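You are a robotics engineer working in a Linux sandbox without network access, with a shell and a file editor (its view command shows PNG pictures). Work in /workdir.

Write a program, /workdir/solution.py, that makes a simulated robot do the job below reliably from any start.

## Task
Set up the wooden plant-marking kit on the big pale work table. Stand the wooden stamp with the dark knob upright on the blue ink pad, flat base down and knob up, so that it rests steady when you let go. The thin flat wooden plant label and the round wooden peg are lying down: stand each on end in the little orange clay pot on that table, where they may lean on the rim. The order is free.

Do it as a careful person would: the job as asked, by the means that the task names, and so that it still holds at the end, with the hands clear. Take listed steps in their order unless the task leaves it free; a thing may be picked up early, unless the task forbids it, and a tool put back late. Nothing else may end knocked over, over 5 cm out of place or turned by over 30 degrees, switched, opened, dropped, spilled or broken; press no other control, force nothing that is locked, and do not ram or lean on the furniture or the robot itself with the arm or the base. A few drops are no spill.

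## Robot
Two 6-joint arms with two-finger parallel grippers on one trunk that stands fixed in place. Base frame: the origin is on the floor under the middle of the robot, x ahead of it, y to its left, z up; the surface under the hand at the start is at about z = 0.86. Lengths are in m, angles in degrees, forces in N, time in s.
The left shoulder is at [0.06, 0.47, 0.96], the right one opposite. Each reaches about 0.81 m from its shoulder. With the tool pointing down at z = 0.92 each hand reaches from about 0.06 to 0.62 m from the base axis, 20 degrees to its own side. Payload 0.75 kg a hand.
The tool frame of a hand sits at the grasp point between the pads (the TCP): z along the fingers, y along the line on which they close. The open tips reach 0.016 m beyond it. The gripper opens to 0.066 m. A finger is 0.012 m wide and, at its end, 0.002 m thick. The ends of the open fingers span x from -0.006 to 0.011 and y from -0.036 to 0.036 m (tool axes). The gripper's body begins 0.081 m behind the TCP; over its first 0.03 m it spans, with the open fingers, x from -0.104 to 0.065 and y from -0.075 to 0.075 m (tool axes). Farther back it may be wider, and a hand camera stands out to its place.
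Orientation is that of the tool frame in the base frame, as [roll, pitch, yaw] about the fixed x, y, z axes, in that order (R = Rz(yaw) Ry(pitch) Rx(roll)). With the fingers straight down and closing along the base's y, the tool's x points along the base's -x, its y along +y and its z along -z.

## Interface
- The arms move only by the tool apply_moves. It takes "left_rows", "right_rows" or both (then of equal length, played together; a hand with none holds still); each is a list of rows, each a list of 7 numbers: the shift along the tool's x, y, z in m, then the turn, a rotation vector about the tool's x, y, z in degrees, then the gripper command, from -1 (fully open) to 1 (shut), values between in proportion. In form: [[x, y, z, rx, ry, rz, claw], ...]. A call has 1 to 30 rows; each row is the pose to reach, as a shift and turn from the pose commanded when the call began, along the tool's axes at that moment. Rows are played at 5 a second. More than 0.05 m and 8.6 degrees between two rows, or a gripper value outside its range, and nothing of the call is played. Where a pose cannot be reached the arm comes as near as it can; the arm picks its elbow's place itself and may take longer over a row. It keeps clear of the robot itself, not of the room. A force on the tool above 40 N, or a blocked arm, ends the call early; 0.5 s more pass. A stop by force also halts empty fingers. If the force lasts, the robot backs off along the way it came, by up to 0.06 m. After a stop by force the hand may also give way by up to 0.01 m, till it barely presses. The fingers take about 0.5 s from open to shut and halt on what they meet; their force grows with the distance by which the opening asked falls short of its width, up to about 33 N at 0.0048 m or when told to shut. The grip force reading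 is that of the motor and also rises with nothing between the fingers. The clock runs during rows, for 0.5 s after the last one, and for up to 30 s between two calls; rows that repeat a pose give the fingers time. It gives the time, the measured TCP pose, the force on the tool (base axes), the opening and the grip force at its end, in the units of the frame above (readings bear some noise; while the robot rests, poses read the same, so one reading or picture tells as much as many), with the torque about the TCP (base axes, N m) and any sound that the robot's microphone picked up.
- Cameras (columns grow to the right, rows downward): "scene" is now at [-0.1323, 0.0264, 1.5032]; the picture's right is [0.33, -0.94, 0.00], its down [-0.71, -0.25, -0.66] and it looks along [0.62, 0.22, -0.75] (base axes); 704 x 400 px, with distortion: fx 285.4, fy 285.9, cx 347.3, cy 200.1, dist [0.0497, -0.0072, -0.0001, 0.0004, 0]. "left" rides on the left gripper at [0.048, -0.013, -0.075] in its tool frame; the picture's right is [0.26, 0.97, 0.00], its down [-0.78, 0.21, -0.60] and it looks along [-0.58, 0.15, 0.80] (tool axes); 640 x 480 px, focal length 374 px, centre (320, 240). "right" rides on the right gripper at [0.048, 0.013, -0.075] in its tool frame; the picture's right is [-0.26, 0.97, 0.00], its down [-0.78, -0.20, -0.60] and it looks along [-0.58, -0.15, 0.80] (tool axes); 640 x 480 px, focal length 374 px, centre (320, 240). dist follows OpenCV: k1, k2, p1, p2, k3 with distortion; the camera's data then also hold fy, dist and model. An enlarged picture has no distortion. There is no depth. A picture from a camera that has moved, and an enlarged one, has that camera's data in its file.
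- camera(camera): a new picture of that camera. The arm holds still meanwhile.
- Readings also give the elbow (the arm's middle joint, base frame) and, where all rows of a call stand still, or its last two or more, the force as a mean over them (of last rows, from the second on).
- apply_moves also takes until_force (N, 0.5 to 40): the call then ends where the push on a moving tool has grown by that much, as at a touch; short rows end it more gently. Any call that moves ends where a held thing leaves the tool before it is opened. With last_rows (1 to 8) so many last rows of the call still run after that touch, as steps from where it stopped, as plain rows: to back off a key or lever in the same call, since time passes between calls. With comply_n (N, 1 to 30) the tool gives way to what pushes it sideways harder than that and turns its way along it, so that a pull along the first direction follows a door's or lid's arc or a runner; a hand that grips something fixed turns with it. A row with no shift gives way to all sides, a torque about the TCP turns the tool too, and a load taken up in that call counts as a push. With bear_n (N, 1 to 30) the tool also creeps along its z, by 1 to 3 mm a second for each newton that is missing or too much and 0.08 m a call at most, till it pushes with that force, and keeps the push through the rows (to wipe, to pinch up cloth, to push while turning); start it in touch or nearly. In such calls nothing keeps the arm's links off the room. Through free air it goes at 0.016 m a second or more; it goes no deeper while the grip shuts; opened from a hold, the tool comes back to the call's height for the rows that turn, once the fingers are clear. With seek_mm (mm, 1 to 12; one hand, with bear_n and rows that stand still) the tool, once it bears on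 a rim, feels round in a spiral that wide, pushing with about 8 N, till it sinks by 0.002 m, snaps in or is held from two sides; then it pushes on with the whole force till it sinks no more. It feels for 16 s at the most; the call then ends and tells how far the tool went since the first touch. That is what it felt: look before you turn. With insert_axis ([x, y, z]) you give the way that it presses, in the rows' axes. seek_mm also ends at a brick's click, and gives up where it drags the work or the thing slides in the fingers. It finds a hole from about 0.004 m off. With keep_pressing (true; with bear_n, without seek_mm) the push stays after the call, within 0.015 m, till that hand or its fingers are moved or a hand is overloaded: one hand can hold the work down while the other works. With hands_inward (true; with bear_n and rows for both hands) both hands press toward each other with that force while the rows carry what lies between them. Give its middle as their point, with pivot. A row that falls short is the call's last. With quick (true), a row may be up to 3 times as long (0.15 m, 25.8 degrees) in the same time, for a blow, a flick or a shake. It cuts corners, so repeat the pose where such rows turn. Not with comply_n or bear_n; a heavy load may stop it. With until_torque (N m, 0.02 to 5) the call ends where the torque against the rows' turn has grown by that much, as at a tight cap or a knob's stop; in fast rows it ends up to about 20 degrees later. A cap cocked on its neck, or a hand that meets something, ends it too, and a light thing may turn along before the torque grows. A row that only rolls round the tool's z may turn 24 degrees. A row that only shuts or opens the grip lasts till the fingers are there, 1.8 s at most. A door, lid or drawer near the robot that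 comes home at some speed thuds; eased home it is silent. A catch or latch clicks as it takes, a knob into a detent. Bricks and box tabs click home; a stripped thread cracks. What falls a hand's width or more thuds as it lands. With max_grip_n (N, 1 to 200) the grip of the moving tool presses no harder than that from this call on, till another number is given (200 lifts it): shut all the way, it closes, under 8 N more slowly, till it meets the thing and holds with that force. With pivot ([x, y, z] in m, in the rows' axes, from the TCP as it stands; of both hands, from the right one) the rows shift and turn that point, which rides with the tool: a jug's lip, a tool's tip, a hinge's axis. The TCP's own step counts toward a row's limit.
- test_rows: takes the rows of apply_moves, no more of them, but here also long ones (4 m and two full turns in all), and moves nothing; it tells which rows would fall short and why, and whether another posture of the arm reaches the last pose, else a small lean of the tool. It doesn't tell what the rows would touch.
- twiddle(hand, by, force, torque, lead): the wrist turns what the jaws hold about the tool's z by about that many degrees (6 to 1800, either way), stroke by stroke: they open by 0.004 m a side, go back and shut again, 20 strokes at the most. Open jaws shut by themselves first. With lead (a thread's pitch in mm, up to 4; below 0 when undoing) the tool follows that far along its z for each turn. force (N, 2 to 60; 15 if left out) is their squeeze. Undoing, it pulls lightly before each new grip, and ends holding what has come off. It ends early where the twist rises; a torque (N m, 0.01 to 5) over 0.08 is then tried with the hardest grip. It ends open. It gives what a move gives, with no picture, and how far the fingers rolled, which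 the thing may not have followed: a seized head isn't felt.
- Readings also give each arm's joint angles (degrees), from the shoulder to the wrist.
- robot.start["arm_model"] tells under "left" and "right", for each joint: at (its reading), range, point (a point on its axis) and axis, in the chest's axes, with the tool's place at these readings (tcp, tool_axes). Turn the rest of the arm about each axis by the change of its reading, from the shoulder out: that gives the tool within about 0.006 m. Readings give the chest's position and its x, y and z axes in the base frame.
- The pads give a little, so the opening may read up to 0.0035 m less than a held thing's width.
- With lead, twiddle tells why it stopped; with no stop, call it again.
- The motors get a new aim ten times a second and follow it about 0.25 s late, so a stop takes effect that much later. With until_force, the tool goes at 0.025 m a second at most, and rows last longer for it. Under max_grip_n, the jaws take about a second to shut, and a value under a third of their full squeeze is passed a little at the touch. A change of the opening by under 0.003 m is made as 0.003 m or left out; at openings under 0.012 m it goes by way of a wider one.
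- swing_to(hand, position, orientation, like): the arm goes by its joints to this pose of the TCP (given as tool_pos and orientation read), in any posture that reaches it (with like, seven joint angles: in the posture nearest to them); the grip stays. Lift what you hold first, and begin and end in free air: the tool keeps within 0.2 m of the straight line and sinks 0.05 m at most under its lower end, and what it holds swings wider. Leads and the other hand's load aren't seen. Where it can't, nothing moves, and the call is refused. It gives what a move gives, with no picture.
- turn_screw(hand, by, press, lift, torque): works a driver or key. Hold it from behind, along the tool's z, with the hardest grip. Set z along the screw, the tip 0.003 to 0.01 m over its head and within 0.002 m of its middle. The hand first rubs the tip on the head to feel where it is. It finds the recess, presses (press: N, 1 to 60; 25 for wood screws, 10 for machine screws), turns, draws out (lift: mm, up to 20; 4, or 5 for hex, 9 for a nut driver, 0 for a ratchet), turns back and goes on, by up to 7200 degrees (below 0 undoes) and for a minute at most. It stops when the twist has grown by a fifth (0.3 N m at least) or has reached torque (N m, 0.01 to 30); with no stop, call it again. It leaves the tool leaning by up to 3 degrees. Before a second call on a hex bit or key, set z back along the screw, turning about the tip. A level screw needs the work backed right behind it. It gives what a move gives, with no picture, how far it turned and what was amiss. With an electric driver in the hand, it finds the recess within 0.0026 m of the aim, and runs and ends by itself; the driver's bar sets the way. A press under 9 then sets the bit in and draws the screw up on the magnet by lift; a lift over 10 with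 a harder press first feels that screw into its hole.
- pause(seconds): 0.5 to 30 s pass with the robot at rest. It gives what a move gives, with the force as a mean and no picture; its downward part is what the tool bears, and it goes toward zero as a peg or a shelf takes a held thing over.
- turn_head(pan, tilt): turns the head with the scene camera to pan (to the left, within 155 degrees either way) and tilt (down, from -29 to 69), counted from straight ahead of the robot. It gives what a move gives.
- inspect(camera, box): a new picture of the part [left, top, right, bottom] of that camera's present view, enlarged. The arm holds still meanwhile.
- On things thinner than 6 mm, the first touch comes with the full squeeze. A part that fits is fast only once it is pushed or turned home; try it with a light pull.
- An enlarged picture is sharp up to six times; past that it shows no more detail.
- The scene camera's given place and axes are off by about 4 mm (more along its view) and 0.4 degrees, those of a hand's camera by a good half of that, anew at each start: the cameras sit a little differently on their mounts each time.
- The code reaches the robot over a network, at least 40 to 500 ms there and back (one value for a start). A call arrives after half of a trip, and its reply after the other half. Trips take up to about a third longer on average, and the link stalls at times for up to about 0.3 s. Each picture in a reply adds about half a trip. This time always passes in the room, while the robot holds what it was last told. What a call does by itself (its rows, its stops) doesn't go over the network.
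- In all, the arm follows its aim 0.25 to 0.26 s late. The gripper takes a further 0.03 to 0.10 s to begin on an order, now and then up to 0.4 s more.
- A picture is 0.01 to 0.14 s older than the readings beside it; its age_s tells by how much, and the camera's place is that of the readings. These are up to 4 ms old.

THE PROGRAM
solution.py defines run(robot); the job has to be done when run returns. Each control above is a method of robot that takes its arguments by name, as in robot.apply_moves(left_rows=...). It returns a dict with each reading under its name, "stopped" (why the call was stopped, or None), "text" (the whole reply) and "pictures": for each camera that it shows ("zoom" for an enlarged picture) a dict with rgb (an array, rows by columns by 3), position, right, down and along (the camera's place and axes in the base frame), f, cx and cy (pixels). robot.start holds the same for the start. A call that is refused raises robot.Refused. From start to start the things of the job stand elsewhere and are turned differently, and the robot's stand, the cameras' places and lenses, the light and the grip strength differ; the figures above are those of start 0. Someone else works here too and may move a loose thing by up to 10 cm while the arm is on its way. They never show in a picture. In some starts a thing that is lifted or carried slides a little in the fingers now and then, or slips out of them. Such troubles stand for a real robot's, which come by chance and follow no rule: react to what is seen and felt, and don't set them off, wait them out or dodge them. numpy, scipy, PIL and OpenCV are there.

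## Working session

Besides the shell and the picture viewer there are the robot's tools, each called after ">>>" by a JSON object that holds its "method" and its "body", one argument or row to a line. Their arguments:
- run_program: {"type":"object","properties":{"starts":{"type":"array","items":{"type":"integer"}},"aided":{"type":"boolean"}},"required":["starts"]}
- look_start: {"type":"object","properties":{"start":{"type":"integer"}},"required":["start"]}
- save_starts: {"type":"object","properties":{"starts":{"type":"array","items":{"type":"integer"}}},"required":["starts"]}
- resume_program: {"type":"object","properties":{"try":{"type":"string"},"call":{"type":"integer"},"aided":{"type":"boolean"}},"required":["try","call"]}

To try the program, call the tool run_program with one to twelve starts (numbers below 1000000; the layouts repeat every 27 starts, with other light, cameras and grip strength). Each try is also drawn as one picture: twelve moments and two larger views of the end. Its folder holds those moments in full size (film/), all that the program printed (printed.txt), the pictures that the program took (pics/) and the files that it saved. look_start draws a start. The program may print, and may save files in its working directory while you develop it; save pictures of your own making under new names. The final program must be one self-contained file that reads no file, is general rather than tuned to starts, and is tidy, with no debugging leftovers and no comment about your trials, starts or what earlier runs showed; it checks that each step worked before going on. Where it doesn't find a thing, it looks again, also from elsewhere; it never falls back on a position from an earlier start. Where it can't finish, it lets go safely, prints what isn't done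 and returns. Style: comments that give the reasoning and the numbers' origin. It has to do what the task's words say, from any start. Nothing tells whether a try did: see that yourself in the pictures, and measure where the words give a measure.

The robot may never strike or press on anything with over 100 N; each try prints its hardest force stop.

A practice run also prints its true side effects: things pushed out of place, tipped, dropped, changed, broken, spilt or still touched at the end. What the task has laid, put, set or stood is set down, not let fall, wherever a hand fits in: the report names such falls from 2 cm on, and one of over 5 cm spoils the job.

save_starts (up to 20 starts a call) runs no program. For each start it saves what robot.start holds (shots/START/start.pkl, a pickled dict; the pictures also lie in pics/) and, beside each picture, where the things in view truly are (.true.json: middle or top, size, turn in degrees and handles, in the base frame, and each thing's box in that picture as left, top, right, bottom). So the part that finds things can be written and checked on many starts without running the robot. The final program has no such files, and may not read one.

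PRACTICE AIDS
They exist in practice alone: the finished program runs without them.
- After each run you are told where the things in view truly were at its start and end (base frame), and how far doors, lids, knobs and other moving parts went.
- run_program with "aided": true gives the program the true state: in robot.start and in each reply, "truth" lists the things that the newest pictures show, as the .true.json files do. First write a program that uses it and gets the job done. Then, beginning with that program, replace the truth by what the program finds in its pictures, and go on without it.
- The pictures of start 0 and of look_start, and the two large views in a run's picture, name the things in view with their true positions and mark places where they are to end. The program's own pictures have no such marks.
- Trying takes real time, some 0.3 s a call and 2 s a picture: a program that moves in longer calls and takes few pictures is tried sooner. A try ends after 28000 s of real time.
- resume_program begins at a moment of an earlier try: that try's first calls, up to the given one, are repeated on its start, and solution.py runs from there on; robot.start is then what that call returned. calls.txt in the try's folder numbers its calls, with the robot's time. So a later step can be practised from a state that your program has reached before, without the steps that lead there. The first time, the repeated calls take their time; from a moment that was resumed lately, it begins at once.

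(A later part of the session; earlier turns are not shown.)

```bash
cd /workdir && sed -n 420,540p src/e_job.py; cat dev/lib.py; cat dev/ed.py; cat dev/wrap.py
```

```text
        arm.line(arm.pose @ shift(z=-HOVER), 0.008)
        self.things[thing.kind] = thing
        if thing.kind in STICKS and thing.standing:
            self.potted.add(thing.kind)
            # It has toppled to the rim, on a side that is not known yet: give it a wide berth.
            reach = Solid(self.things["pot"].pose, (-0.05, -0.05, 0), (0.05, 0.05, 0.125), True)
            self.park([arm], [reach])

    def free_spot(self, arm):
        """The tool pose that puts the held thing on the table as it rested before, on a free
        spot and so turned that it can be taken to its base from there."""
        rested = arm.rested
        x, y, spin = grid(np.arange(self.front + 0.06, self.back - 0.1, 0.03),
                          np.arange(-0.44, 0.45, 0.04), np.arange(0, 360, 30))
        ends = (shift(x, y, TABLE - rested.lowest) @ turn(Z, spin)
                @ shift(*rested.middle * [-1, -1, 0]) @ rested.pose)
        tools, balls = ends @ np.linalg.inv(arm.held.pose), cover(Thing(rested.kind, np.eye(4)))
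        off_table = Solid(shift(), (-2, -2, 0), (self.front, 2, 2))
        gap = gaps(self.solids() + [off_table], carry(ends, balls[:, :3]), balls[:, 3]).min(-1)
        cost = crowding(gap - 0.02) + np.abs(arm.joints_for(tools) - arm.joints).max(-1) / 100
        cost = rate(arm, [(shift(z=HOVER) @ tools, OPEN), (tools, OPEN)], self.solids(), cost)
        # Planning the way on is slow, so only the best spot for each turn gets that.
        choices = [np.where(spin == one, cost, np.inf).argmin() for one in set(spin[cost < np.inf])]
        if not choices:
            raise Setback(f"there is no free spot for the {rested.kind}")
        onward = [min(self.plan(Thing(rested.kind, ends[k]), self.site(rested.kind)).cost, 50)
                  if GOAL[rested.kind] in self.things else 0 for k in choices]
        return tools[choices[np.argmin(cost[choices] + onward)]]

    def put_down(self, arm):
        """Put the held thing on the table, or leave it where it is if it was not lifted yet."""
        if norm(arm.held.moved(arm.pose).middle - arm.rested.middle) > 0.01:
            tool = self.free_spot(arm)
            self.travel(arm, arm.joints_for(shift(z=HOVER) @ tool))
            arm.settle(arm.above(tool, 0.014), 0.003)
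            arm.lower(tool, 0.012)
        self.let_go(arm)

    def put_anywhere(self, arm):
        """With no better place to be had, set the held thing on whatever is under it."""
        with suppress(Setback):  # stopped by force, it is down as well
            arm.lower(shift(z=TABLE - arm.held.moved(arm.pose).lowest) @ arm.pose, 0.012)
        self.let_go(arm)

    def free(self, arm):
        """After a setback: put down what the hand holds, and lift it out from among the things."""
        for way in (self.put_down, self.put_down, self.put_anywhere):
            if arm.held and arm.opening > 0.001:
                with suppress(Setback, self.robot.Refused):
                    way(arm)
        arm.held = None
        if place(arm.pose)[Z] < TABLE + 0.06:
            arm.line(shift(z=HOVER) @ arm.pose)

    def plans(self, thing, site):
        return [plan_transfer(arm, thing, site, self.tries[arm.side, thing.kind])
                for arm in self.arms]

    def plan(self, thing, site):
        return min(self.plans(thing, site), key=lambda plan: plan.cost)

    def transfer(self, kind):
        """Take one thing to its base, or if no grasp allows that, to a handier spot."""
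        site = self.site(kind)
        if kind == "peg" and "label" in self.things and not self.is_done("label"):
            # The label is harder to bring in, so the peg leaves it the best side of the pot.
            site = self.site(kind, sides_taken(self.plans(self.things["label"], self.site("label"))))
        cost, arm, grasp, direct, _ = self.plan(self.things[kind], site)
        self.tries[arm.side, kind] += 1
        if np.isinf(cost):
            raise Setback(f"neither hand can take the {kind}")
        self.pick(arm, kind, grasp)
        if direct:
            self.deliver(arm, site.side_costs)
        else:
            self.put_down(arm)

    def is_done(self, kind):
        """Whether the thing was last seen as the job wants it."""
        thing, base = self.things.get(kind), self.things.get(GOAL[kind])
        if thing is None or base is None:
            return False
        if kind in STICKS:
            return is_in(thing, base) and thing.standing
        # Upright at the height of the felt, with its middle 10 mm or more inside the felt's edge.
        foot = place(np.linalg.inv(base.pose) @ thing.pose)
        spare = SHAPES["pad"][1].points.max(0) - np.abs(foot)
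        return thing.lean < 10 and spare[:2].min() > 0.01 and foot[Z] > HEIGHT["pad"] / 2

    def work(self):
        """Go on till all is seen to be done, and return what is not. Each round begins by
        emptying and parking the hands, and the last one only looks."""
        for round_number in range(ROUNDS + 1):
            try:
                for arm in self.arms:
                    self.free(arm)
                self.park(self.arms)
                if self.overview is None:
                    self.robot.turn_head(pan=0, tilt=45)  # takes in the whole work area
                    self.overview = Picture(self.robot.camera(camera="scene")["pictures"]["scene"])
                self.survey()
                # The peg goes in before the label: it is shorter, so leaves more room to work.
                left = [kind for kind in GOAL if not self.is_done(kind)
                        and kind in self.things and GOAL[kind] in self.things]
                if not left or round_number == ROUNDS:
                    break
                self.transfer(min(left, key=lambda kind: sum(
                    self.tries[arm.side, kind] for arm in self.arms) // 3))
            # The last two kinds of error come from fitting outlines to a useless picture.
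            except (Setback, self.robot.Refused, ValueError, cv2.error) as setback:
                print(f"Trying again: {setback}.")
        return [kind for kind in GOAL if not self.is_done(kind)]


def run(robot):
    undone = Job(robot).work()
    for kind in undone:
        print(f"Not done: the {kind} is not seen standing at the {GOAL[kind]}.")
    if not undone:
        print("Done: the stamp stands on the pad, the peg and the label in the pot.")
import sys,json,glob,pickle,time,os
sys.path.insert(0,'/workdir');from mont import mont
exec(''.join(open(f'/workdir/src/{f}.py').read() for f in('a_geom','b_arm','c_plan','d_see','e_job')))
np.set_printoptions(precision=2,suppress=True,linewidth=200)
exec(open('/workdir/dev/tp.py').read().split('\n',3)[3].split('if __name__')[0])
exec('def drawn'+open('/workdir/dev/ts.py').read().split('def drawn')[1].split('if __name__')[0])
def load(run):
    d=glob.glob(f'/workdir/runs/{run}*')[0];L=pickle.load(open(d+'/log.pkl','rb'));return {e['n']:e for e in L}
def shot(e):
    p=list(e['pics'].values())[0];return dict(p,rgb=cv2.imdecode(p['rgb'],1))
def picture(e):
    k=list(e['pics'])[0];C=np.eye(4)
    if k in('left','right'):
        a=e['arms'][k];sg=-1 if k=='left' else 1
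        C=shift(*a['error'][6:])@link_frames(sg,solve_joints(sg,a['read'])+a['error'][:6])[1]@np.linalg.inv(a['read'])
    return Picture(shot(e),C)
def known(e):
    T={k:Thing(k,p) for k,p in e['things'].items()}
    for k,a in e['arms'].items():
        sg=-1 if k=='left' else 1
        if a['held']:T[a['held'][0]]=Thing(a['held'][0],shift(*a['error'][6:])@link_frames(sg,solve_joints(sg,a['read'])+a['error'][:6])[1]@a['held'][1])
    return T
def ab(rgb):
    r,g,b=np.moveaxis(np.log(cv2.GaussianBlur(np.float32(rgb),(0,0),1)+4),-1,0);a=r-g;b=b-g;m=(g>np.percentile(g,60))
    a-=np.median(a[m]);b-=np.median(b[m])
    return [np.uint8(np.clip(128+x*500,0,255))[...,None].repeat(3,2) for x in(a,b)]
def show(items,cols=4,scale=.6,maps=True):
    ims=[];lab=[]
    for r,ns in items:
        L=load(r)
        for n in ns:
            e=L[n];P=picture(e);ims+=[drawn(shot(e),P,known(e).values())]+[cmap(P)]*maps;lab+=[f'{r} {n}']*(1+maps)
    mont(ims,cols,'/workdir/v/a.png',scale,lab)
def sub(f,*pairs):
    s=open(f'/workdir/src/{f}.py').read()
    for a,b in pairs:
        if isinstance(a,tuple):
            i=s.index(a[0]);j=s.index(a[1],i) if a[1] else len(s);s=s[:i]+b+s[j:]
        else:
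            assert s.count(a)==1,(f,a,s.count(a));s=s.replace(a,b)
    open(f'/workdir/src/{f}.py','w').write(s)


# ======== development wrapper ========
import pickle, traceback, builtins, time
np.set_printoptions(precision=1, suppress=True, linewidth=200)
_LOG, _EV, _ST = [], [], {"n": 0, "t": 0, "truth": {}}
def _say(*a):
    _EV.append("%3d %5.1f " % (_ST["n"], _ST["t"]) + " ".join(str(x) for x in a))
_print = builtins.print
def print(*a):
    _say("PRINT", *a); _print(_ST["n"], *a)
class _Robot:
    def __init__(s, r): s._r = r; s.start = r.start; s.Refused = r.Refused
    def __getattr__(s, name):
        f = getattr(s._r, name)
        def call(**kw):
            rep = f(**kw); _ST["n"] += 1; _ST["t"] = rep.get("clock", _ST["t"])
            job = _ST.get("job")
            e = dict(n=_ST["n"], name=name, kw=kw, rep={k: v for k, v in rep.items() if k not in ("text", "pictures")}, pics={})
            for k, p in rep.get("pictures", {}).items():
                e["pics"][k] = dict(p, rgb=cv2.imencode(".png", p["rgb"])[1])
            if job and e["pics"]:
                e["things"] = {k: t.pose for k, t in job.things.items() if t}
                e["arms"] = {a.side: dict(error=a.error, doubt=a.doubt, read=a.read_pose, held=a.held and (a.held.kind, a.held.pose)) for a in job.arms}
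            if rep.get("stopped"): _say("STOPPED", rep["stopped"])
            _LOG.append(e); return rep
        return call
def _tap(cls, name, tell):
    f = getattr(cls, name) if cls else globals()[name]
    def g(*a, **k):
        before = tell(None, *a, **k); out = f(*a, **k); _say(name, before(out)); return out
    setattr(cls, name, g) if cls else globals().__setitem__(name, g)
def _d(a, b):
    return "%s mm %s deg" % ((place(b) - place(a)) * 1000, np.degrees(Rotation.from_matrix(b[:3, :3] @ a[:3, :3].T).as_rotvec()))
def _th(t): return "None" if t is None else "%s %s lean %.0f" % (t.kind, t.middle * 1000, t.lean)
def _look(_, job, arm, target=None):
    p = arm.pose; return lambda o: "%s %s %s %s" % (arm.side, target, sorted(o[1]), _d(p, arm.pose))
_tap(Job, "look", _look)
_tap(Job, "find", lambda _, j, k, *t, **kw: lambda o: _th(o))
_tap(Job, "find_bounds", lambda _, j, t: lambda o: "front %.3f back %.3f %s" % (j.front, j.back, [(place(np.linalg.inv(s.inward)) * 1000, s.half[0]) for s in j.fixtures[:2]]))
_tap(Job, "in_place", lambda _, j, t, p, a: lambda o: "%s %s" % (o, t.kind))
_tap(Job, "confirm", lambda _, j, a, k, **kw: lambda o: place(o) * 1000)
def _mh(_, job, arm, pic):
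    h = arm.held; return lambda o: "False" if o is None else "True tool frame foot %s, middle %s" % (_d(h.pose, o.pose), (o.middle - h.middle) * 1000)
_tap(Job, "see_hold", _mh)
_tap(Picture, "search_pot", lambda _, p, k, *a: lambda o: "%s c%.2f s%.2f" % (_th(o[0]), o[1].contrast, o[1].seen))
_tap(Job, "look_from_aside", lambda _, j, a, b: lambda o: "")
_tap(Arm, "settle", lambda _, a, pose, *r: lambda o: "%s miss %s" % (place(pose) * 1000, _d(pose, a.pose)))
def _lo(_, a, pose, d):
    p = a.pose; n = len(_LOG); z0 = a.read_pose[2, 3]
    return lambda o: "%s %s F %s steps %s" % (o, _d(pose, a.pose), _LOG[-1]["rep"][a.side + "_wrist_force"], np.diff([z0] + [e["rep"][a.side + "_tool_pos"][2] for e in _LOG[n:]]) * 1000)
_tap(Arm, "lower", _lo)
_tap(Arm, "grip", lambda _, a, o_: lambda o: "%.3f -> %.4f %s N" % (o_, a.opening, _LOG[-1]["rep"][a.side + "_grasp_force"]))
_tap(Job, "travel", lambda _, j, a, q, *r: lambda o: "%s %s miss %s open %.4f" % (a.side, q.round(), a.joints - q, a.opening))
_tl = lambda T: np.degrees(np.arccos(-T[2, 2]))
_tap(None, "plan_transfer", lambda _, a, t, *r: lambda o: "%s %s cost %.1f tilt %.0f %s" % (a.side, t.kind, o.cost, _tl(o.grasp), "" if o.direct else "DETOUR"))
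_tap(None, "plan_goal", lambda _, a, *r: lambda o: "cost %.1f tilt %.0f" % (o[0], _tl(o[1])))
def _fs(_, job, arm):
    n = len(_EV)
    def tell(o):
        del _EV[n:]; return "%s" % _th(arm.held.moved(o))
    return tell
_tap(Job, "free_spot", _fs)
_init = Job.__init__
def _init2(s, r): _init(s, r); _ST["job"] = s
Job.__init__ = _init2
_run = run
def run(robot):
    t0 = time.process_time()
    try: _run(_Robot(robot))
    except Exception: _say(traceback.format_exc()); _print(traceback.format_exc()[-900:])
    finally:
        _say("cpu %.0f" % (time.process_time() - t0))
        open("events.txt", "w").write("\n".join(_EV) + "\n"); pickle.dump(_LOG, open("log.pkl", "wb"))
```

```bash
cd /workdir && cat src/c_plan.py
```

```text
# -------------------------------------------------------------------------------- planning

BODY_COUNT = len(FOREARM_BALLS) + len(BODY_BALLS)
HOVER = 0.045  # over a grasp, and back from a thing that was let go
LAST = 0.01  # the last bit over a goal, which is gone straight down by feel
STAMP_IN, STICK_IN = 0.03, 0.075  # the way before it, for a stick from 25 mm over the rim
APPROACH = {"stamp": OPEN, "peg": 0.04, "label": 0.044}  # leaves 13 mm or more on each side
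RELEASE = {"stamp": 0.046, "peg": 0.03, "label": 0.034}  # frees it by 8 mm on each side
# The robot's own plate and the turrets that its arms stand on.
ROBOT_SOLIDS = [Solid(shift(), (-0.3, -0.65, 0.7), (0.17, 0.65, 0.84))] + [
    Solid(shift(0.06, y), (-0.075, -0.075, 0.8), (0.075, 0.075, 1.02), True) for y in (-0.47, 0.47)]

SIDES = np.arange(0, 360, 30)  # round the pot, where a stick may lean

# Where a thing is to go: its base, the solids round that, the head camera's place,
# and a cost for each of the SIDES.
Site = namedtuple("Site", "base solids eye side_costs")
# A plan that is not direct only puts the thing down somewhere handier.
Plan = namedtuple("Plan", "cost arm grasp direct goal_costs")
# Costs are weights, not measures: 1 is a mild drawback, such as a joint at the end of its range,
# and 5 is the hand's balls just touching something.
DETOUR = 8  # an extra pick is worth it where they would overlap by some millimetres
TOO_TIGHT = 20  # beyond all slack in the balls and solids, so something would be pushed aside


def cheapest(cost, complaint):
    """The index of the least cost, if any is finite."""
    if np.isinf(cost.min()):
        raise Setback(complaint)
    return cost.argmin()


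def gaps(solids, centres, radii):
    """Each ball's distance from the nearest solid."""
    return np.min([solid.distance(centres) for solid in solids], 0) - radii


def clearance(arm, joints, solids, opening, held=None, at_work=False):
    """The arm's least distance from the solids and the table, which fingers at work may touch."""
    centres, radii = arm.balls(joints, opening, held)
    over_table = centres[..., Z] - radii - TABLE
    if at_work:
        over_table = over_table[..., :BODY_COUNT]
    return np.minimum(gaps(solids + ROBOT_SOLIDS, centres, radii).min(-1), over_table.min(-1))


def crowding(gap):
    """A cost that starts at a gap of 25 mm and is steep under the hand's 5 mm of doubt."""
    return 3 * ramp(gap, 0.025, 0) ** 2 + 400 * np.maximum(0.005 - gap, 0)


def strain(joints):
    """A cost for joints near the ends of their ranges, and infinite beyond."""
    room = np.minimum(joints - JOINT_LOW, JOINT_HIGH - joints)
    cost = (ramp(room, np.array([10, 10, 20, 40, 20, 25]), 0) ** 2).sum(-1)
    # With the wrist bent right back, the mount on a rolled hand would meet the forearm.
    folded = (joints[..., 4] > 100) & (np.abs(joints[..., 5]) > 120)
    return np.where((room.min(-1) < 0) | folded, np.inf, cost)


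def in_view(eye, points, centres, radii):
    """Which points can be seen from the eye past the balls, for each of many postures."""
    rays = points - eye[..., None, :]
    far = norm(rays)[..., None]
    balls = centres - eye[..., None, :]
    along = rays / far @ np.swapaxes(balls, -1, -2)
    beside = (balls ** 2).sum(-1)[..., None, :] - along ** 2
    return ~((beside < radii ** 2) & (along > 0) & (along < far)).any(-1)


def rate(arm, stations, solids, base_cost, watch=None):
    """Cost of passing straight through stations, each a pair of tool poses and an opening.
    watch is an eye and points that the arm should not hide from it at the first station."""
    joints = np.array([arm.joints_for(poses) for poses, _ in stations])
    cost = base_cost + strain(joints).max(0)
    cost[np.abs(np.diff(joints, axis=0)).max((0, -1), initial=0) > 45] = np.inf  # wrist flips
    # The room is tried only for the likeliest 6000, as it takes most of the time.
    worth = cost < min(np.sort(cost, None)[:6000].max() + 1e-9, 1e3)
    gap = np.min([clearance(arm, q[worth], solids, opening, at_work=True)
                  for q, (_, opening) in zip(joints, stations)], 0, initial=1)
    cost[worth] += crowding(gap)
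    if watch:
        hidden = ~in_view(*watch, *arm.balls(joints[0][worth], stations[0][1]))
        cost[worth] += 3 * hidden.mean(-1) ** 2
    cost[~worth] = np.inf
    return cost


def grasps(thing):
    """Tool poses that take the thing, and what speaks against each."""
    if thing.kind == "stamp" and thing.standing:
        heading, tilt = grid(np.arange(0, 360, 7.5), np.arange(0, 71, 10))
        poses = shift(*thing.at(KNOB)) @ pointing(heading, tilt) @ shift(-TIP[X], 0, -0.003)
        return poses, 0.3 * (tilt / 70) ** 2
    # What lies is taken from above, with the fingertips on the table and slanted toward its
    # foot: the more they slant, the less the hand has to tilt to stand it up.
    # Where there is no other way, a stick is taken askew and the closing fingers swing it round.
    slants = [-10, 0, 10, 20, 28, 35, 42]
    if thing.kind in STICKS:
        slant, roll, skew = grid(slants, [0, 180], [0, -20, 20, -40, 40])
    else:  # the stamp has only one end to be taken by, so may have to be taken against the slant
        slant, roll, skew = grid([-42, -30, -20] + slants, [0, 180], [0])
    poses, costs = [], []
    for way, doubt in ((thing, 0), (thing.reversed(), 1.2))[:1 if thing.kind == "stamp" else 2]:
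        # Near the top end, yet behind the peg's ball, which would swivel between the fingers.
        height = {"stamp": KNOB + 0.001, "label": 0.105, "peg": 0.089 if doubt else 0.076}
        point = way.at(height[thing.kind])
        # The tips reach past the thing's axis by half its thickness, unless it lies on a slope.
        over = min(point[Z] - TABLE, {"stamp": 0.0138, "label": 0.002, "peg": 0.007}[thing.kind])
        beyond = (over - TIP_HALF_WIDTH * np.abs(np.sin(np.radians(slant)))) / np.cos(np.radians(slant))
        # pointing() has the tool's x backward, so half a turn brings the camera to the foot.
        poses.append(shift(*point) @ pointing(bearing(-way.pose[:3, Z]) + skew, slant)
                     @ turn(Z, 180 - roll) @ shift(z=beyond) @ shift(*-TIP))
        costs.append(doubt + 0.6 * ramp(np.abs(slant), 15, 42) ** 2 + roll / 180 + np.abs(skew) / 8)
    return np.concatenate(poses), np.concatenate(costs)


def in_hand(thing, grasp):
    """The thing in the tool frame once the fingers have lined it up and centred it, held end up."""
    if thing.kind in STICKS:
        tips = place(grasp @ shift(*TIP))
        skew = (bearing(grasp[:3, Y]) - bearing(thing.pose[:3, Z])) % 180 - 90
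        thing = thing.moved(shift(*tips) @ turn(Z, skew) @ shift(*-tips))
        if norm(thing.at(0) - tips) < norm(thing.at(HEIGHT[thing.kind]) - tips):
            thing = thing.reversed()
    held = thing.moved(np.linalg.inv(grasp))
    return held.moved(shift(y=-held.at(HEIGHT[thing.kind] * 0.8)[Y]))


def lead_in(tool, end, base, share=1):
    """That share of the way back from a tool pose which puts the thing at its end pose. The stamp
    comes in along the fingers, which gets it under a crank handle. A stick comes down through the
    middle of the pot's mouth, for a foot that caught on the rim or wall would tip the pot."""
    if base.kind == "pad":
        return tool @ shift(z=-share * STAMP_IN)
    x, y, _ = np.moveaxis(base.at(0) - place(end), -1, 0)
    return shift(share * x, share * y, share * STICK_IN) @ tool


def goals(kind, site):
    """Poses in which the thing may be let go on or in its base, and what speaks against each."""
    base = site.base
    if kind == "stamp":
        # The middle of the felt is best; off it only to keep clear of something overhead.
        spin, x, y = grid(np.arange(0, 360, 7.5), [-0.01, 0, 0.01], np.linspace(-0.012, 0.012, 5))
        poses = base.pose @ shift(x, y, HEIGHT["pad"]) @ turn(Z, spin)
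        sole = carry(shift(x, y) @ turn(Z, spin), SHAPES["stamp"][0].points)
        spare = (SHAPES["pad"][1].points.max(0) - np.abs(sole))[..., :2].min((1, 2))
        cost = 60 * np.hypot(x, y) + 1.5 * ramp(spare, 0.008, 0) + 800 * np.maximum(-spare, 0)
    else:
        # A lean sends the stick to a chosen side of the rim and leaves the other free. At the rim
        # it is 21 mm out; at the least lean its foot is then as far from the wall as from the other.
        side, lean, spin = grid(SIDES, [11, 16, 21], np.arange(0, 360, 15))
        foot = 0.021 - (HEIGHT["pot"] - POT_FLOOR) * np.tan(np.radians(lean))
        poses = (base.pose @ turn(Z, side) @ shift(foot, 0, POT_FLOOR + 0.002) @ turn(Y, lean)
                 @ turn(Z, spin))
        cost = 0.8 * ramp(lean, lean.min(), lean.max()) ** 2 + np.interp(side, SIDES, site.side_costs)
        if kind == "label":  # it topples over its flat side, whichever way it leans
            cost += 3 * ramp(np.abs(np.cos(np.radians(spin))), 0.85, 0.3)
    balls = cover(Thing(kind, np.eye(4)))
    shares = np.linspace(0, 1, 4) if kind in STICKS else [0]
    way = [poses] + [lead_in(shift(z=LAST) @ poses, poses, base, share) for share in shares]
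    gap = gaps(site.solids, carry(np.array(way), balls[:, :3]), balls[:, 3]).min((0, -1))
    return poses, cost + crowding(gap)


def rate_goals(arm, kind, tools, ends, site, base_cost):
    """Cost of bringing the tool to these poses, letting go and drawing back. Just before,
    the head camera should see the base, and over the pot the stick as well."""
    marks = SHAPES[site.base.kind][1].points
    if kind in STICKS:
        marks = np.r_[marks[20::4], [(0, 0, z) for z in (0.02, 0.1, 0.13, 0.16)]]
    over = shift(z=LAST) @ tools
    stations = [(lead_in(over, ends, site.base), WIDTH[kind]),
                (lead_in(over, ends, site.base, 1 / 3), WIDTH[kind]),
                (tools, RELEASE[kind]), (tools @ shift(z=-HOVER), RELEASE[kind])]
    return rate(arm, stations, site.solids + site.base.solids(), base_cost,
                (site.eye, carry(site.base.pose, marks)))


def plan_transfer(arm, thing, site, tries=0):
    """The best grasp for this arm, given that it must also set the thing on or in its base."""
    kind = thing.kind
    poses, cost = grasps(thing)
    cost = rate(arm, [(shift(z=HOVER) @ poses, APPROACH[kind]), (poses, APPROACH[kind])],
                site.solids + site.base.solids(), cost)
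    likely = np.argsort(cost)[:max(np.isfinite(cost).sum(), 1)]
    poses, cost = poses[likely], cost[likely]
    holds = [in_hand(thing, pose) for pose in poses]
    for k, (pose, held) in enumerate(zip(poses, holds)):  # swung round, it must not hit anything
        balls = cover(held.moved(pose))
        cost[k] -= 200 * min(gaps(site.solids + site.base.solids(), balls[:, :3], balls[:, 3]).min(), 0)
    ends, end_cost = goals(kind, site)
    tools = ends @ np.linalg.inv([held.pose for held in holds])[:, None]
    swing = np.abs(arm.joints_for(tools) - arm.joints_for(poses)[:, None]).max(-1)
    whole = rate_goals(arm, kind, tools, ends, site, cost[:, None] + end_cost + swing / 200)
    options = np.array([cost, whole.min(1)])
    options[options > TOO_TIGHT] = np.inf
    # With each try a detour gets dearer and chance has more say, so that no mistake repeats itself.
    options[0] += DETOUR + 4 * tries
    options += min(tries, 3) * np.random.default_rng(tries).random(len(cost))
    direct, best = np.unravel_index(options.argmin(), options.shape)
    return Plan(options.min(), arm, poses[best], bool(direct), whole.min(0))


def sides_taken(plans):
    """What it costs the label, by these plans for it, if the peg leans to each of the SIDES."""
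    own = np.min([plan.goal_costs.reshape(len(SIDES), -1).min(1) for plan in plans], 0)
    cost = (np.minimum(own, 50) + 6 * ramp(angle_between(SIDES[:, None], SIDES), 170, 0) ** 2).min(1)
    return cost - cost.min()


def plan_goal(arm, site):
    """The best tool pose for letting go of the held thing, as it now sits in the fingers."""
    ends, cost = goals(arm.held.kind, site)
    tools = ends @ np.linalg.inv(arm.held.pose)
    swing = np.abs(arm.joints_for(tools) - arm.joints).max(-1)
    cost = rate_goals(arm, arm.held.kind, tools, ends, site, cost + swing / 100)
    return cost.min(), tools[cost.argmin()]


def joint_line(arm, a, b):
    """Joints from a to b in steps of one row: 3 cm or 5 degrees of the tool at most."""
    poses = arm.pose_at(np.linspace(a, b, 9))
    turns = Rotation.from_matrix(np.swapaxes(poses[:-1, :3, :3], 1, 2) @ poses[1:, :3, :3])
    rows = 8 * max(norm(np.diff(place(poses), axis=0)).max() / 0.03,
                   np.degrees(turns.magnitude()).max() / 5, np.abs(b - a).max() / 80)
    return np.linspace(a, b, int(rows) + 2)[1:]


def plan_route(arm, goal, solids):
    """A joint path to the goal that keeps clear of everything: the shortest chain through
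    random postures, whose links are tested only as they come up."""
    start, rng = arm.joints, np.random.default_rng(0)

    def gap(joints):
        return clearance(arm, joints, solids, max(arm.opening, 0.02), arm.held)

    # Postures between the two ends, some scattered and some just raised or drawn back.
    between = start + (goal - start) * np.clip(rng.uniform(-0.2, 1.2, (500, 1)), 0, 1)
    between += rng.normal(size=(500, 6)) * [6, 6, 6, 20, 15, 20] * (rng.random((500, 1)) > 0.5)
    nodes = arm.joints_for(shift(*rng.uniform([-0.1, -0.04, 0], [0.02, 0.04, 0.14], (500, 3)).T)
                           @ arm.pose_at(between))
    nodes = nodes[np.isfinite(strain(nodes))]
    start_gap, goal_gap = gap(np.array([start, goal]))
    for margin in (0.025, 0.012, 0.004):  # a moving hand trails, so as wide a berth as can be had
        stops = np.vstack([start, goal, nodes[gap(nodes) > margin][:100]])
        length = norm((stops[:, None] - stops) * [1, 1, 1, 0.4, 0.5, 0.3]) + 3  # the wrist is light
        for _ in range(250):
            total, before = dijkstra(length, indices=0, return_predecessors=True)
            if np.isinf(total[1]):
                break
            path, b = [], 1
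            while b:
                a = before[b]
                fine = np.linspace(stops[a], stops[b], 30)
                tips = place(arm.pose_at(fine))
                # An end may itself be tight; the margin then grows with the distance from it.
                need = np.min([np.full(30, margin),
                               start_gap - 0.002 + norm(tips - place(arm.pose_at(start))) / 5,
                               goal_gap - 0.002 + norm(tips - place(arm.pose_at(goal))) / 5], 0)
                if (gap(fine) < need).any():
                    length[a, b] = length[b, a] = np.inf
                    break
                path, b = [joint_line(arm, stops[a], stops[b])] + path, a
            else:
                return np.vstack(path)
    raise Setback(f"the {arm.side} arm finds no clear way")
```

```bash
cd /workdir && cat src/a_geom.py; cat runs/027_start1015/events.txt | head -120
```

```text
"""Set up the plant-marking kit: the stamp onto the ink pad, the peg and the label into the pot.

The head camera surveys the table and fixes the frame that all work is done in. Each arm is
matched to that frame by its hand camera, because its motors misread the hand by several degrees.
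One thing at a time is planned, picked, carried and set down; then the table is surveyed anew,
so whatever was moved or has slipped is simply found where it now is and done again.
Lengths are in m and angles in degrees; a pose is a 4 x 4 matrix in the base frame.
"""
from collections import namedtuple
from contextlib import suppress
from itertools import combinations

import cv2
import numpy as np
from scipy.ndimage import binary_closing, label as number_blobs, map_coordinates
from scipy.sparse.csgraph import dijkstra
from scipy.spatial.transform import Rotation

TABLE = 0.86  # height of the table top, from the robot's description
X, Y, Z = range(3)


class Setback(Exception):
    """A step did not work as planned; the table has to be looked at again."""


# ---------------------------------------------------------------------------------- poses

def turn(axis, angle):
    """Poses turned about X, Y or Z, for an angle or an array of them."""
    a = np.radians(angle)
    i, j = (axis + 1) % 3, (axis + 2) % 3
    pose = np.tile(np.eye(4), np.shape(a) + (1, 1))
    pose[..., i, i] = pose[..., j, j] = np.cos(a)
    pose[..., j, i], pose[..., i, j] = np.sin(a), -np.sin(a)
    return pose


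def shift(x=0.0, y=0.0, z=0.0):
    """Poses shifted by numbers or arrays."""
    offset = np.stack(np.broadcast_arrays(x, y, z), -1)
    pose = np.tile(np.eye(4), offset.shape[:-1] + (1, 1))
    pose[..., :3, 3] = offset
    return pose


def pointing(heading, tilt):
    """The tool tilted from straight down toward a heading, its fingers closing level."""
    return turn(Z, heading) @ turn(Y, 180 - np.asarray(tilt))


def twisted(twist, pivot):
    """The motion that turns by twist[:3] (radians) about a pivot and shifts by twist[3:]."""
    pose = np.eye(4)
    pose[:3, :3] = Rotation.from_rotvec(twist[:3]).as_matrix()
    pose[:3, 3] = pivot - pose[:3, :3] @ pivot + twist[3:]
    return pose


def camera_pose(shot):
    pose = shift(*shot["position"])
    pose[:3, :3] = np.column_stack([shot["right"], shot["down"], shot["along"]])
    return pose


def place(pose):
    return pose[..., :3, 3]


def carry(pose, points):
    """Points given in a pose's frame, in the frame outside it."""
    return points @ np.swapaxes(pose[..., :3, :3], -1, -2) + place(pose)[..., None, :]


def step_between(a, b):
    """Shift and rotation vector from pose a to pose b, along a's axes."""
    step = np.linalg.inv(a) @ b
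    return place(step), Rotation.from_matrix(step[:3, :3]).as_rotvec(degrees=True)


def blend(a, b, share):
    offset, rotation = step_between(a, b)
    return a @ twisted(np.r_[np.radians(rotation), offset] * share, np.zeros(3))


def grid(*axes):
    """All combinations of the given values, one flat array for each."""
    return [m.ravel() for m in np.meshgrid(*axes, indexing="ij")]


def ramp(value, zero, one):
    return np.clip((value - zero) / (one - zero), 0, 1)


def bearing(direction):
    return np.degrees(np.arctan2(direction[Y], direction[X]))


def angle_between(a, b):
    return np.abs((a - b + 180) % 360 - 180)


def norm(vectors):
    return np.linalg.norm(vectors, axis=-1)


# --------------------------------------------------------------------------------- the kit

Part = namedtuple("Part", "colour round points")  # a convex piece of a thing


def block(colour, length, width, low, high):
    return Part(colour, False, np.column_stack(
        grid([-length / 2, length / 2], [-width / 2, width / 2], [low, high])))


def lathed(colour, *profile):
    """A round piece through the given (radius, height) pairs."""
    a = np.linspace(0, 2 * np.pi, 20, endpoint=False)
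    return Part(colour, True, np.vstack(
        [np.c_[r * np.cos(a), r * np.sin(a), np.full(20, z)] for r, z in profile]))


# Sizes are those of the outlines in enlarged pictures. Each thing's frame has its origin in the
# middle of its foot and z up through it, as it is to stand in the end.
SHAPES = {
    "pad": [block("blue", 0.085, 0.056, 0, 0.011), block("blue", 0.077, 0.052, 0.011, 0.015)],
    "pot": [lathed("clay", (0.025, 0), (0.033, 0.054)),
            lathed("clay", (0.0366, 0.054), (0.037, 0.068))],
    "stamp": [block("varnish", 0.0495, 0.022, 0, 0.018),
              lathed("knob", (0.007, 0.018), (0.006, 0.042)),
              lathed("knob", (0.006, 0.042), (0.0138, 0.056), (0.0115, 0.072)),
              # A sticker on one side has the table's own colour, so it counts for nothing.
              Part(None, False, np.column_stack(grid([-0.021, 0.021], [-0.011], [0, 0.016])))],
    "peg": [lathed("wood", (0.0045, 0), (0.0065, 0.003), (0.0065, 0.082), (0.0045, 0.085)),
            lathed("wood", (0.004, 0.0864), (0.0066, 0.0893), (0.0074, 0.0926),
                   (0.0066, 0.0959), (0.002, 0.1))],
    "label": [block("pale", 0.004, 0.018, 0, 0.12)],
    # No part of the kit: a mill's crank handle, from its free end.
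    "handle": [lathed("wood", (0.006, 0), (0.012, 0.015), (0.0125, 0.035), (0.007, 0.076))],
}
HEIGHT = {kind: max(part.points[:, Z].max() for part in parts) for kind, parts in SHAPES.items()}
KIT = ("pad", "pot", "stamp", "peg", "label")
WIDTH = {"stamp": 0.0276, "peg": 0.013, "label": 0.018}  # between the fingers
KNOB = 0.056  # height of the knob's widest ring
POT_FLOOR, POT_MOUTH_RADIUS = 0.007, 0.031  # the clay is 6 to 7 mm thick
STICKS = ("peg", "label")
GOAL = {"stamp": "pad", "peg": "pot", "label": "pot"}


class Thing:
    """One of the SHAPES at a pose."""

    def __init__(self, kind, pose):
        self.kind, self.pose = kind, pose

    def at(self, height):
        """The point of its axis at that height over its foot."""
        return place(self.pose) + height * self.pose[:3, Z]

    @property
    def middle(self):
        return self.at(HEIGHT[self.kind] / 2)

    @property
    def lean(self):
        return np.degrees(np.arccos(np.clip(self.pose[2, Z], -1, 1)))

    @property
    def lowest(self):
        return min(carry(self.pose, part.points)[:, Z].min() for part in SHAPES[self.kind])

    @property
    def standing(self):
        """On one end or the other, leaning by 50 degrees at most."""
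        return abs(self.lean - 90) > 40

    def moved(self, motion):
        return Thing(self.kind, motion @ self.pose)

    def reversed(self):
        """The same place taken up with the ends swapped."""
        return Thing(self.kind, self.pose @ shift(z=HEIGHT[self.kind]) @ turn(X, 180))

    def parts(self):
        """Its pieces as they show: deep in the pot a stick has the clay's colour, so is cut off."""
        parts = [part._replace(points=carry(self.pose, part.points)) for part in SHAPES[self.kind]]
        if self.kind in STICKS and self.standing:
            upward = self.pose[:3, Z] / self.pose[Z, Z]
            for _, _, points in parts:
                points += np.maximum(TABLE + 0.05 - points[:, Z:], 0) * upward
        return parts

    def solids(self):
        return [Solid(self.pose, part.points.min(0), part.points.max(0), part.round)
                for part in SHAPES[self.kind] if part.colour]


class Solid:
    """A box, or a cylinder along its frame's z, for the arm to keep clear of."""

    def __init__(self, pose, low, high, is_round=False):
        low, high = np.array(low), np.array(high)
        self.inward = np.linalg.inv(pose @ shift(*(low + high) / 2))
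        self.half, self.round = (high - low) / 2, is_round

    def distance(self, points):
        """From its surface, below zero inside."""
        local = np.abs(points @ self.inward[:3, :3].T + place(self.inward))
        x, y, z = np.moveaxis(local - self.half, -1, 0)
        if self.round:
            x = y = np.hypot(local[..., X], local[..., Y]) - self.half[X]
        outside = np.maximum(x, 0) ** 2 + np.maximum(z, 0) ** 2
        if not self.round:
            outside += np.maximum(y, 0) ** 2
        return np.sqrt(outside) + np.minimum(np.maximum(np.maximum(x, y), z), 0)

  1   4.1 travel left [-23. -26.  95.   0. 110. -23.] miss [-1.5 -0.1  0.2  0.8  0.  -1.3] open 0.0659
  2   9.3 travel right [-23. -26.  95.   0. 110. -23.] miss [-1.6  0.1  0.1  1.   0.3 -1.3] open 0.0659
  8  10.6 find_bounds front 0.210 back 0.650 [(array([617.6, -46.5, 965. ]), np.float64(0.017)), (array([618.5, 362.9, 925. ]), np.float64(0.017))]
  9  10.6 find pad [540.8 254.2 867.5] lean 0
 10  10.6 find pot [580.2 -78.9 894. ] lean 0
 11  10.6 find stamp [457.6 149.  896. ] lean 0
 12  10.6 find peg [ 443.4 -237.6  867. ] lean 90
 13  10.6 find label [341.8  89.5 862. ] lean 90
 13  10.6 plan_transfer left stamp cost 0.2 tilt 0 
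 13  10.6 plan_transfer right stamp cost 8.5 tilt 60 DETOUR
 14  26.5 travel left [ 47.  27.  55. -13.  99. -21.] miss [-0.1 -0.5  0.6 -0.7 -0.5  0.1] open 0.0659
 15  26.5 look left stamp ['label', 'pad', 'pot', 'stamp'] [9.7 2.8 7.5] mm [-2.2  2.6  0.9] deg
 15  26.5 confirm [0. 0. 0.]
 16  28.8 travel left [41. 31. 65.  0. 84. -4.] miss [ 1.1  0.7 -0.6 -0.   0.5 -0.1] open 0.0659
 17  30.2 grip 0.066 -> 0.0659 0.1 N
 18  30.2 look left stamp ['pad', 'pot', 'stamp'] [2.2 1.9 0. ] mm [-0.4  0.7  0.2] deg
 18  30.2 confirm [0. 0. 0.]
 22  35.1 settle [459.4 147.3 939. ] miss [ 0.4 -0.9  0.6] mm [-0.1  0.2  0. ] deg
 23  35.1 look left stamp ['pad', 'pot', 'stamp'] [ 0.  -0.3 -0.3] mm [-0.   0.1  0. ] deg
 23  35.1 confirm [0. 0. 0.]
 27  39.9 settle [459.4 147.3 919. ] miss [ 1.  -0.5  1.9] mm [-0.3 -0.2  0.1] deg
 28  41.7 grip 0.000 -> 0.0227 33.0 N
 29  43.6 plan_goal cost 0.3 tilt 0
 30  45.5 travel left [ 26.  33.  60.   0.  87. -35.] miss [ 0.3 -0.4  0.4  0.3  0.   0.1] open 0.0227
 31  45.5 look left pad ['pad'] [ 4.7  1.3 -0.4] mm [ 0.1 -0.4 -0. ] deg
 32  45.5 in_place True pad
 32  45.5 see_hold True tool frame foot [ 2.8 -0.4 -0.4] mm [ 0.   0.9 -0.6] deg, middle [ 2.3 -0.3 -0.4]
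 32  45.5 settle [543.3 250.5 974.9] miss [-0.3  0.9  1.6] mm [ 0.4  0.7 -0.2] deg
 36  51.1 settle [543.8 250.1 944.9] miss [-2.1 -1.   0.6] mm [ 0.1  0.2 -0.5] deg
 37  51.1 see_hold True tool frame foot [-0.2 -2.   1.2] mm [ 0.3 -1.1 -0.4] deg, middle [ 0.5 -1.8  1.2]
 37  51.1 in_place True pad
 43  58.2 lower True [-3.1 -1.2 -0.5] mm [ 0.3  0.5 -0.6] deg F [-10.9, 6.0, 0.8] steps [-5.4 -1.3 -4.  -0.4 -0.1  0.1]
 44  59.8 grip 0.046 -> 0.0457 0.0 N
 46  66.8 travel left [-22. -31. 101.   0. 110. -22.] miss [-1.2 -1.7  0.5  0.7 -0.8 -1.1] open 0.0457
 47  68.4 grip 0.066 -> 0.0659 0.1 N
 50  68.4 find pad [523.1 244.2 867.5] lean 0
 50  68.4 find pot [580.2 -78.9 894. ] lean 0
 51  68.4 find stamp [535.  251.2 911. ] lean 0
 51  68.4 find peg [ 443.4 -237.6  867. ] lean 90
 51  68.4 find label [341.8  89.5 862. ] lean 90
 51  68.4 plan_transfer left label cost 7.5 tilt 35 
 51  68.4 plan_transfer right label cost 2.1 tilt 20 
 51  68.4 plan_transfer left peg cost inf tilt 10 DETOUR
 51  68.4 plan_transfer right peg cost 4.3 tilt 20 
 52  80.6 travel right [21. 13. 85. 18. 81. 72.] miss [-0.4  0.3 -0.8  0.5  0.6 -0.4] open 0.0659
 53  80.6 look right peg ['peg'] [ 8.  -1.7  4.8] mm [ 1.  -0.7 -0.2] deg
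 53  80.6 confirm [-0.  0.  0.]
 54  82.7 travel right [19. 22. 90. 21. 72. 76.] miss [ 0.7 -0.5  0.1  0.1 -0.5 -0.2] open 0.0659
 55  84.2 grip 0.040 -> 0.0400 0.1 N
 56  84.2 look right peg ['peg'] [ 4.8 -4.9  0.2] mm [ 1.7  1.3 -0.3] deg
 56  84.2 confirm [-0.  0.  0.]
 57  86.1 settle [ 457.4 -266.3  895.9] miss [ 0.4 -0.6 -0.1] mm [-0.2 -0.1 -0.1] deg
 58  86.1 look right peg ['peg'] [0.5 0.  0.2] mm [ 0.1  0.2 -0. ] deg
 58  86.1 confirm [-0.  0.  0.]
 61  89.7 settle [ 459.7 -265.4  889.9] miss [-0.4 -0.5 -0. ] mm [ 0.2 -0.1 -0.3] deg
 69  97.6 lower True [-0.5 -0.2  0.6] mm [ 0.4 -0.1 -0.4] deg F [-5.7, -2.9, 1.5] steps [-0.3 -0.8 -3.8 -3.7 -3.6 -0.9 -0.1 -0.2]
 70  99.2 grip 0.000 -> 0.0108 32.9 N
 71 101.2 plan_goal cost 5.3 tilt 64
 73 108.8 travel right [ 30.  29.  76.  63.  30. -63.] miss [ 0.1  0.4  0.  -0.8  0.2  0.6] open 0.0108
 74 108.8 look right pot [] [0. 0. 0.] mm [0. 0. 0.] deg
 75 108.8 in_place False pot
 75 108.8 see_hold True tool frame foot [-17.5   0.2  22. ] mm [ -0.3 -17.4   0.4] deg, middle [-10.1  -0.3   8.8]
 76 112.3 travel right [ 17. -11. 124.  76.  38. -84.] miss [ 0.4 -0.6  0.1  0.8 -0.1 -0.7] open 0.0108
 79 112.3 find pot [590.2 -78.5 894. ] lean 0
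 80 112.3 see_hold True tool frame foot [ 4.3  5.1 -2.5] mm [-0.8  0.1  1. ] deg, middle [ 4.3  4.  -2.4]
 80 112.3 look_from_aside 
 80 112.3 plan_goal cost 4.9 tilt 50
 81 117.2 travel right [ 33.  31.  64.  20.  38. -14.] miss [-0.1 -0.5  0.6 -0.1 -0.3  0.1] open 0.0108
 82 117.2 look right pot [] [0. 0. 0.] mm [0. 0. 0.] deg
 83 117.2 in_place True pot
 83 117.2 see_hold True tool frame foot [-3.1 -3.6 -2.2] mm [ 0.4  1.9 -0.5] deg, middle [-4.1 -3.1 -0.9]
 86 121.3 settle [ 596.2  -91.4 1031.7] miss [1.4 1.5 0.8] mm [ 0.1 -0.1  0.1] deg
 87 123.5 settle [603.8 -96.5 956.7] miss [-0.3 -0.1  0.3] mm [-0. -0. -0.] deg
 88 123.5 see_hold False
 88 123.5 in_place False pot
 90 129.7 travel right [ 25.  23.  73.  51.  73. -73.] miss [-0.2 -0.6  0.4 -0.4  0.   0.1] open 0.0108
 93 129.7 find pot [598.7 -80.5 894. ] lean 0
 94 129.7 see_hold True tool frame foot [2.2 3.5 2.8] mm [-0.2  0.2  0.2] deg, middle [2.1 3.2 2.9]
 94 129.7 look_from_aside 
 94 129.7 plan_goal cost 5.5 tilt 58
 95 134.2 travel right [ 29.  29.  71.  51.  38. -78.] miss [ 0.   0.6 -0.8  0.2  0.5 -0. ] open 0.0108
 96 134.2 look right pot ['pad', 'stamp'] [ 3.3 -2.6  2.3] mm [ 0.1 -0.7 -0.4] deg
 97 134.2 in_place True pot
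 97 134.2 see_hold True tool frame foot [-0.5 -0.9  0.6] mm [ 0.2  0.2 -0.2] deg, middle [-0.6 -0.7  0.7]
 98 136.2 settle [ 581.1  -92.2 1033.9] miss [1.4 0.9 1.5] mm [ 0.1 -0.5 -0.2] deg
 99 138.5 settle [572.  -91.6 958.9] miss [-1.9  1.3 -0.5] mm [-0.2  0.2 -0. ] deg
100 138.5 see_hold False
100 138.5 in_place True pot
106 145.1 lower True [-1.9  1.9  6. ] mm [ 0.2  0.2 -0.1] deg F [-3.0, -1.1, 4.1] steps [-3.1 -0.2 -0.2  0.   0.   0. ]
107 146.7 grip 0.030 -> 0.0299 0.1 N
110 156.8 travel right [-21. -29.  97.   0. 111. -21.] miss [-1.8 -0.7  0.1  0.1 -0.7 -0.6] open 0.0299
111 158.3 grip 0.066 -> 0.0659 0.1 N
114 158.3 find pad [522.3 243.2 867.5] lean 0
114 158.3 find pot [598.7 -80.5 894. ] lean 0
115 158.3 find stamp [551.5 257.4 896. ] lean 0
115 158.3 find None
115 158.3 find label [341.8  89.5 862. ] lean 90
116 158.3 search_pot peg [581.3 -69.7 914.2] lean 19 c0.89 s0.71
116 158.3 plan_transfer left stamp cost 3.6 tilt 0 
116 158.3 plan_transfer right stamp cost inf tilt 0 DETOUR
118 174.0 travel left [  10.   15.   77.   20.   73. -154.] miss [-0.3  0.   0.8  0.1 -0.1  0. ] open 0.0659
119 174.0 look left stamp ['label', 'pot'] [-0.5  2.9  0.9] mm [ 0.1  0.1 -0. ] deg
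119 174.0 PRINT Trying again: the stamp is not where it was.
121 183.4 travel left [-21. -31. 102.   0. 109. -21.] miss [-0.1 -1.1  0.5 -0.  -0.2  0.1] open 0.0659
124 183.4 find None
124 183.4 find pot [598.7 -80.5 894. ] lean 0
125 183.4 find stamp [551.4 257.6 896. ] lean 0
125 183.4 find None
125 183.4 find label [341.8  89.5 862. ] lean 90
126 183.4 search_pot peg [581.3 -69.8 914.2] lean 19 c0.89 s0.71
126 183.4 find None
128 193.6 look left None ['label', 'pot'] [-1.7  0.5  0.1] mm [ 0.   0.  -0.3] deg
129 198.5 travel left [-21. -31. 102.   0. 109. -21.] miss [ 0.4  0.3 -0.3  0.   0.1  0.1] open 0.0659
132 207.0 look right None ['pot'] [ 5.1 -5.9 -0.8] mm [-0.3  0.4 -0.7] deg
134 215.9 travel right [-21. -29.  98.   0. 112. -21.] miss [-1.  -0.  -0.4  0.3  0.3 -1.4] open 0.0659
134 215.9 plan_transfer left stamp cost 3.5 tilt 10 
134 215.9 plan_transfer right stamp cost inf tilt 0 DETOUR
135 221.7 travel left [ 25.  22.  69.  -1.  83. -44.] miss [ 0.1  0.3 -0.6 -0.6 -0.   0.1] open 0.0659
136 221.7 look left stamp ['pad', 'pot'] [ 0.1 -5.  -1.9] mm [-0.1 -0.   0.1] deg
136 221.7 PRINT Trying again: the stamp is not where it was.
```

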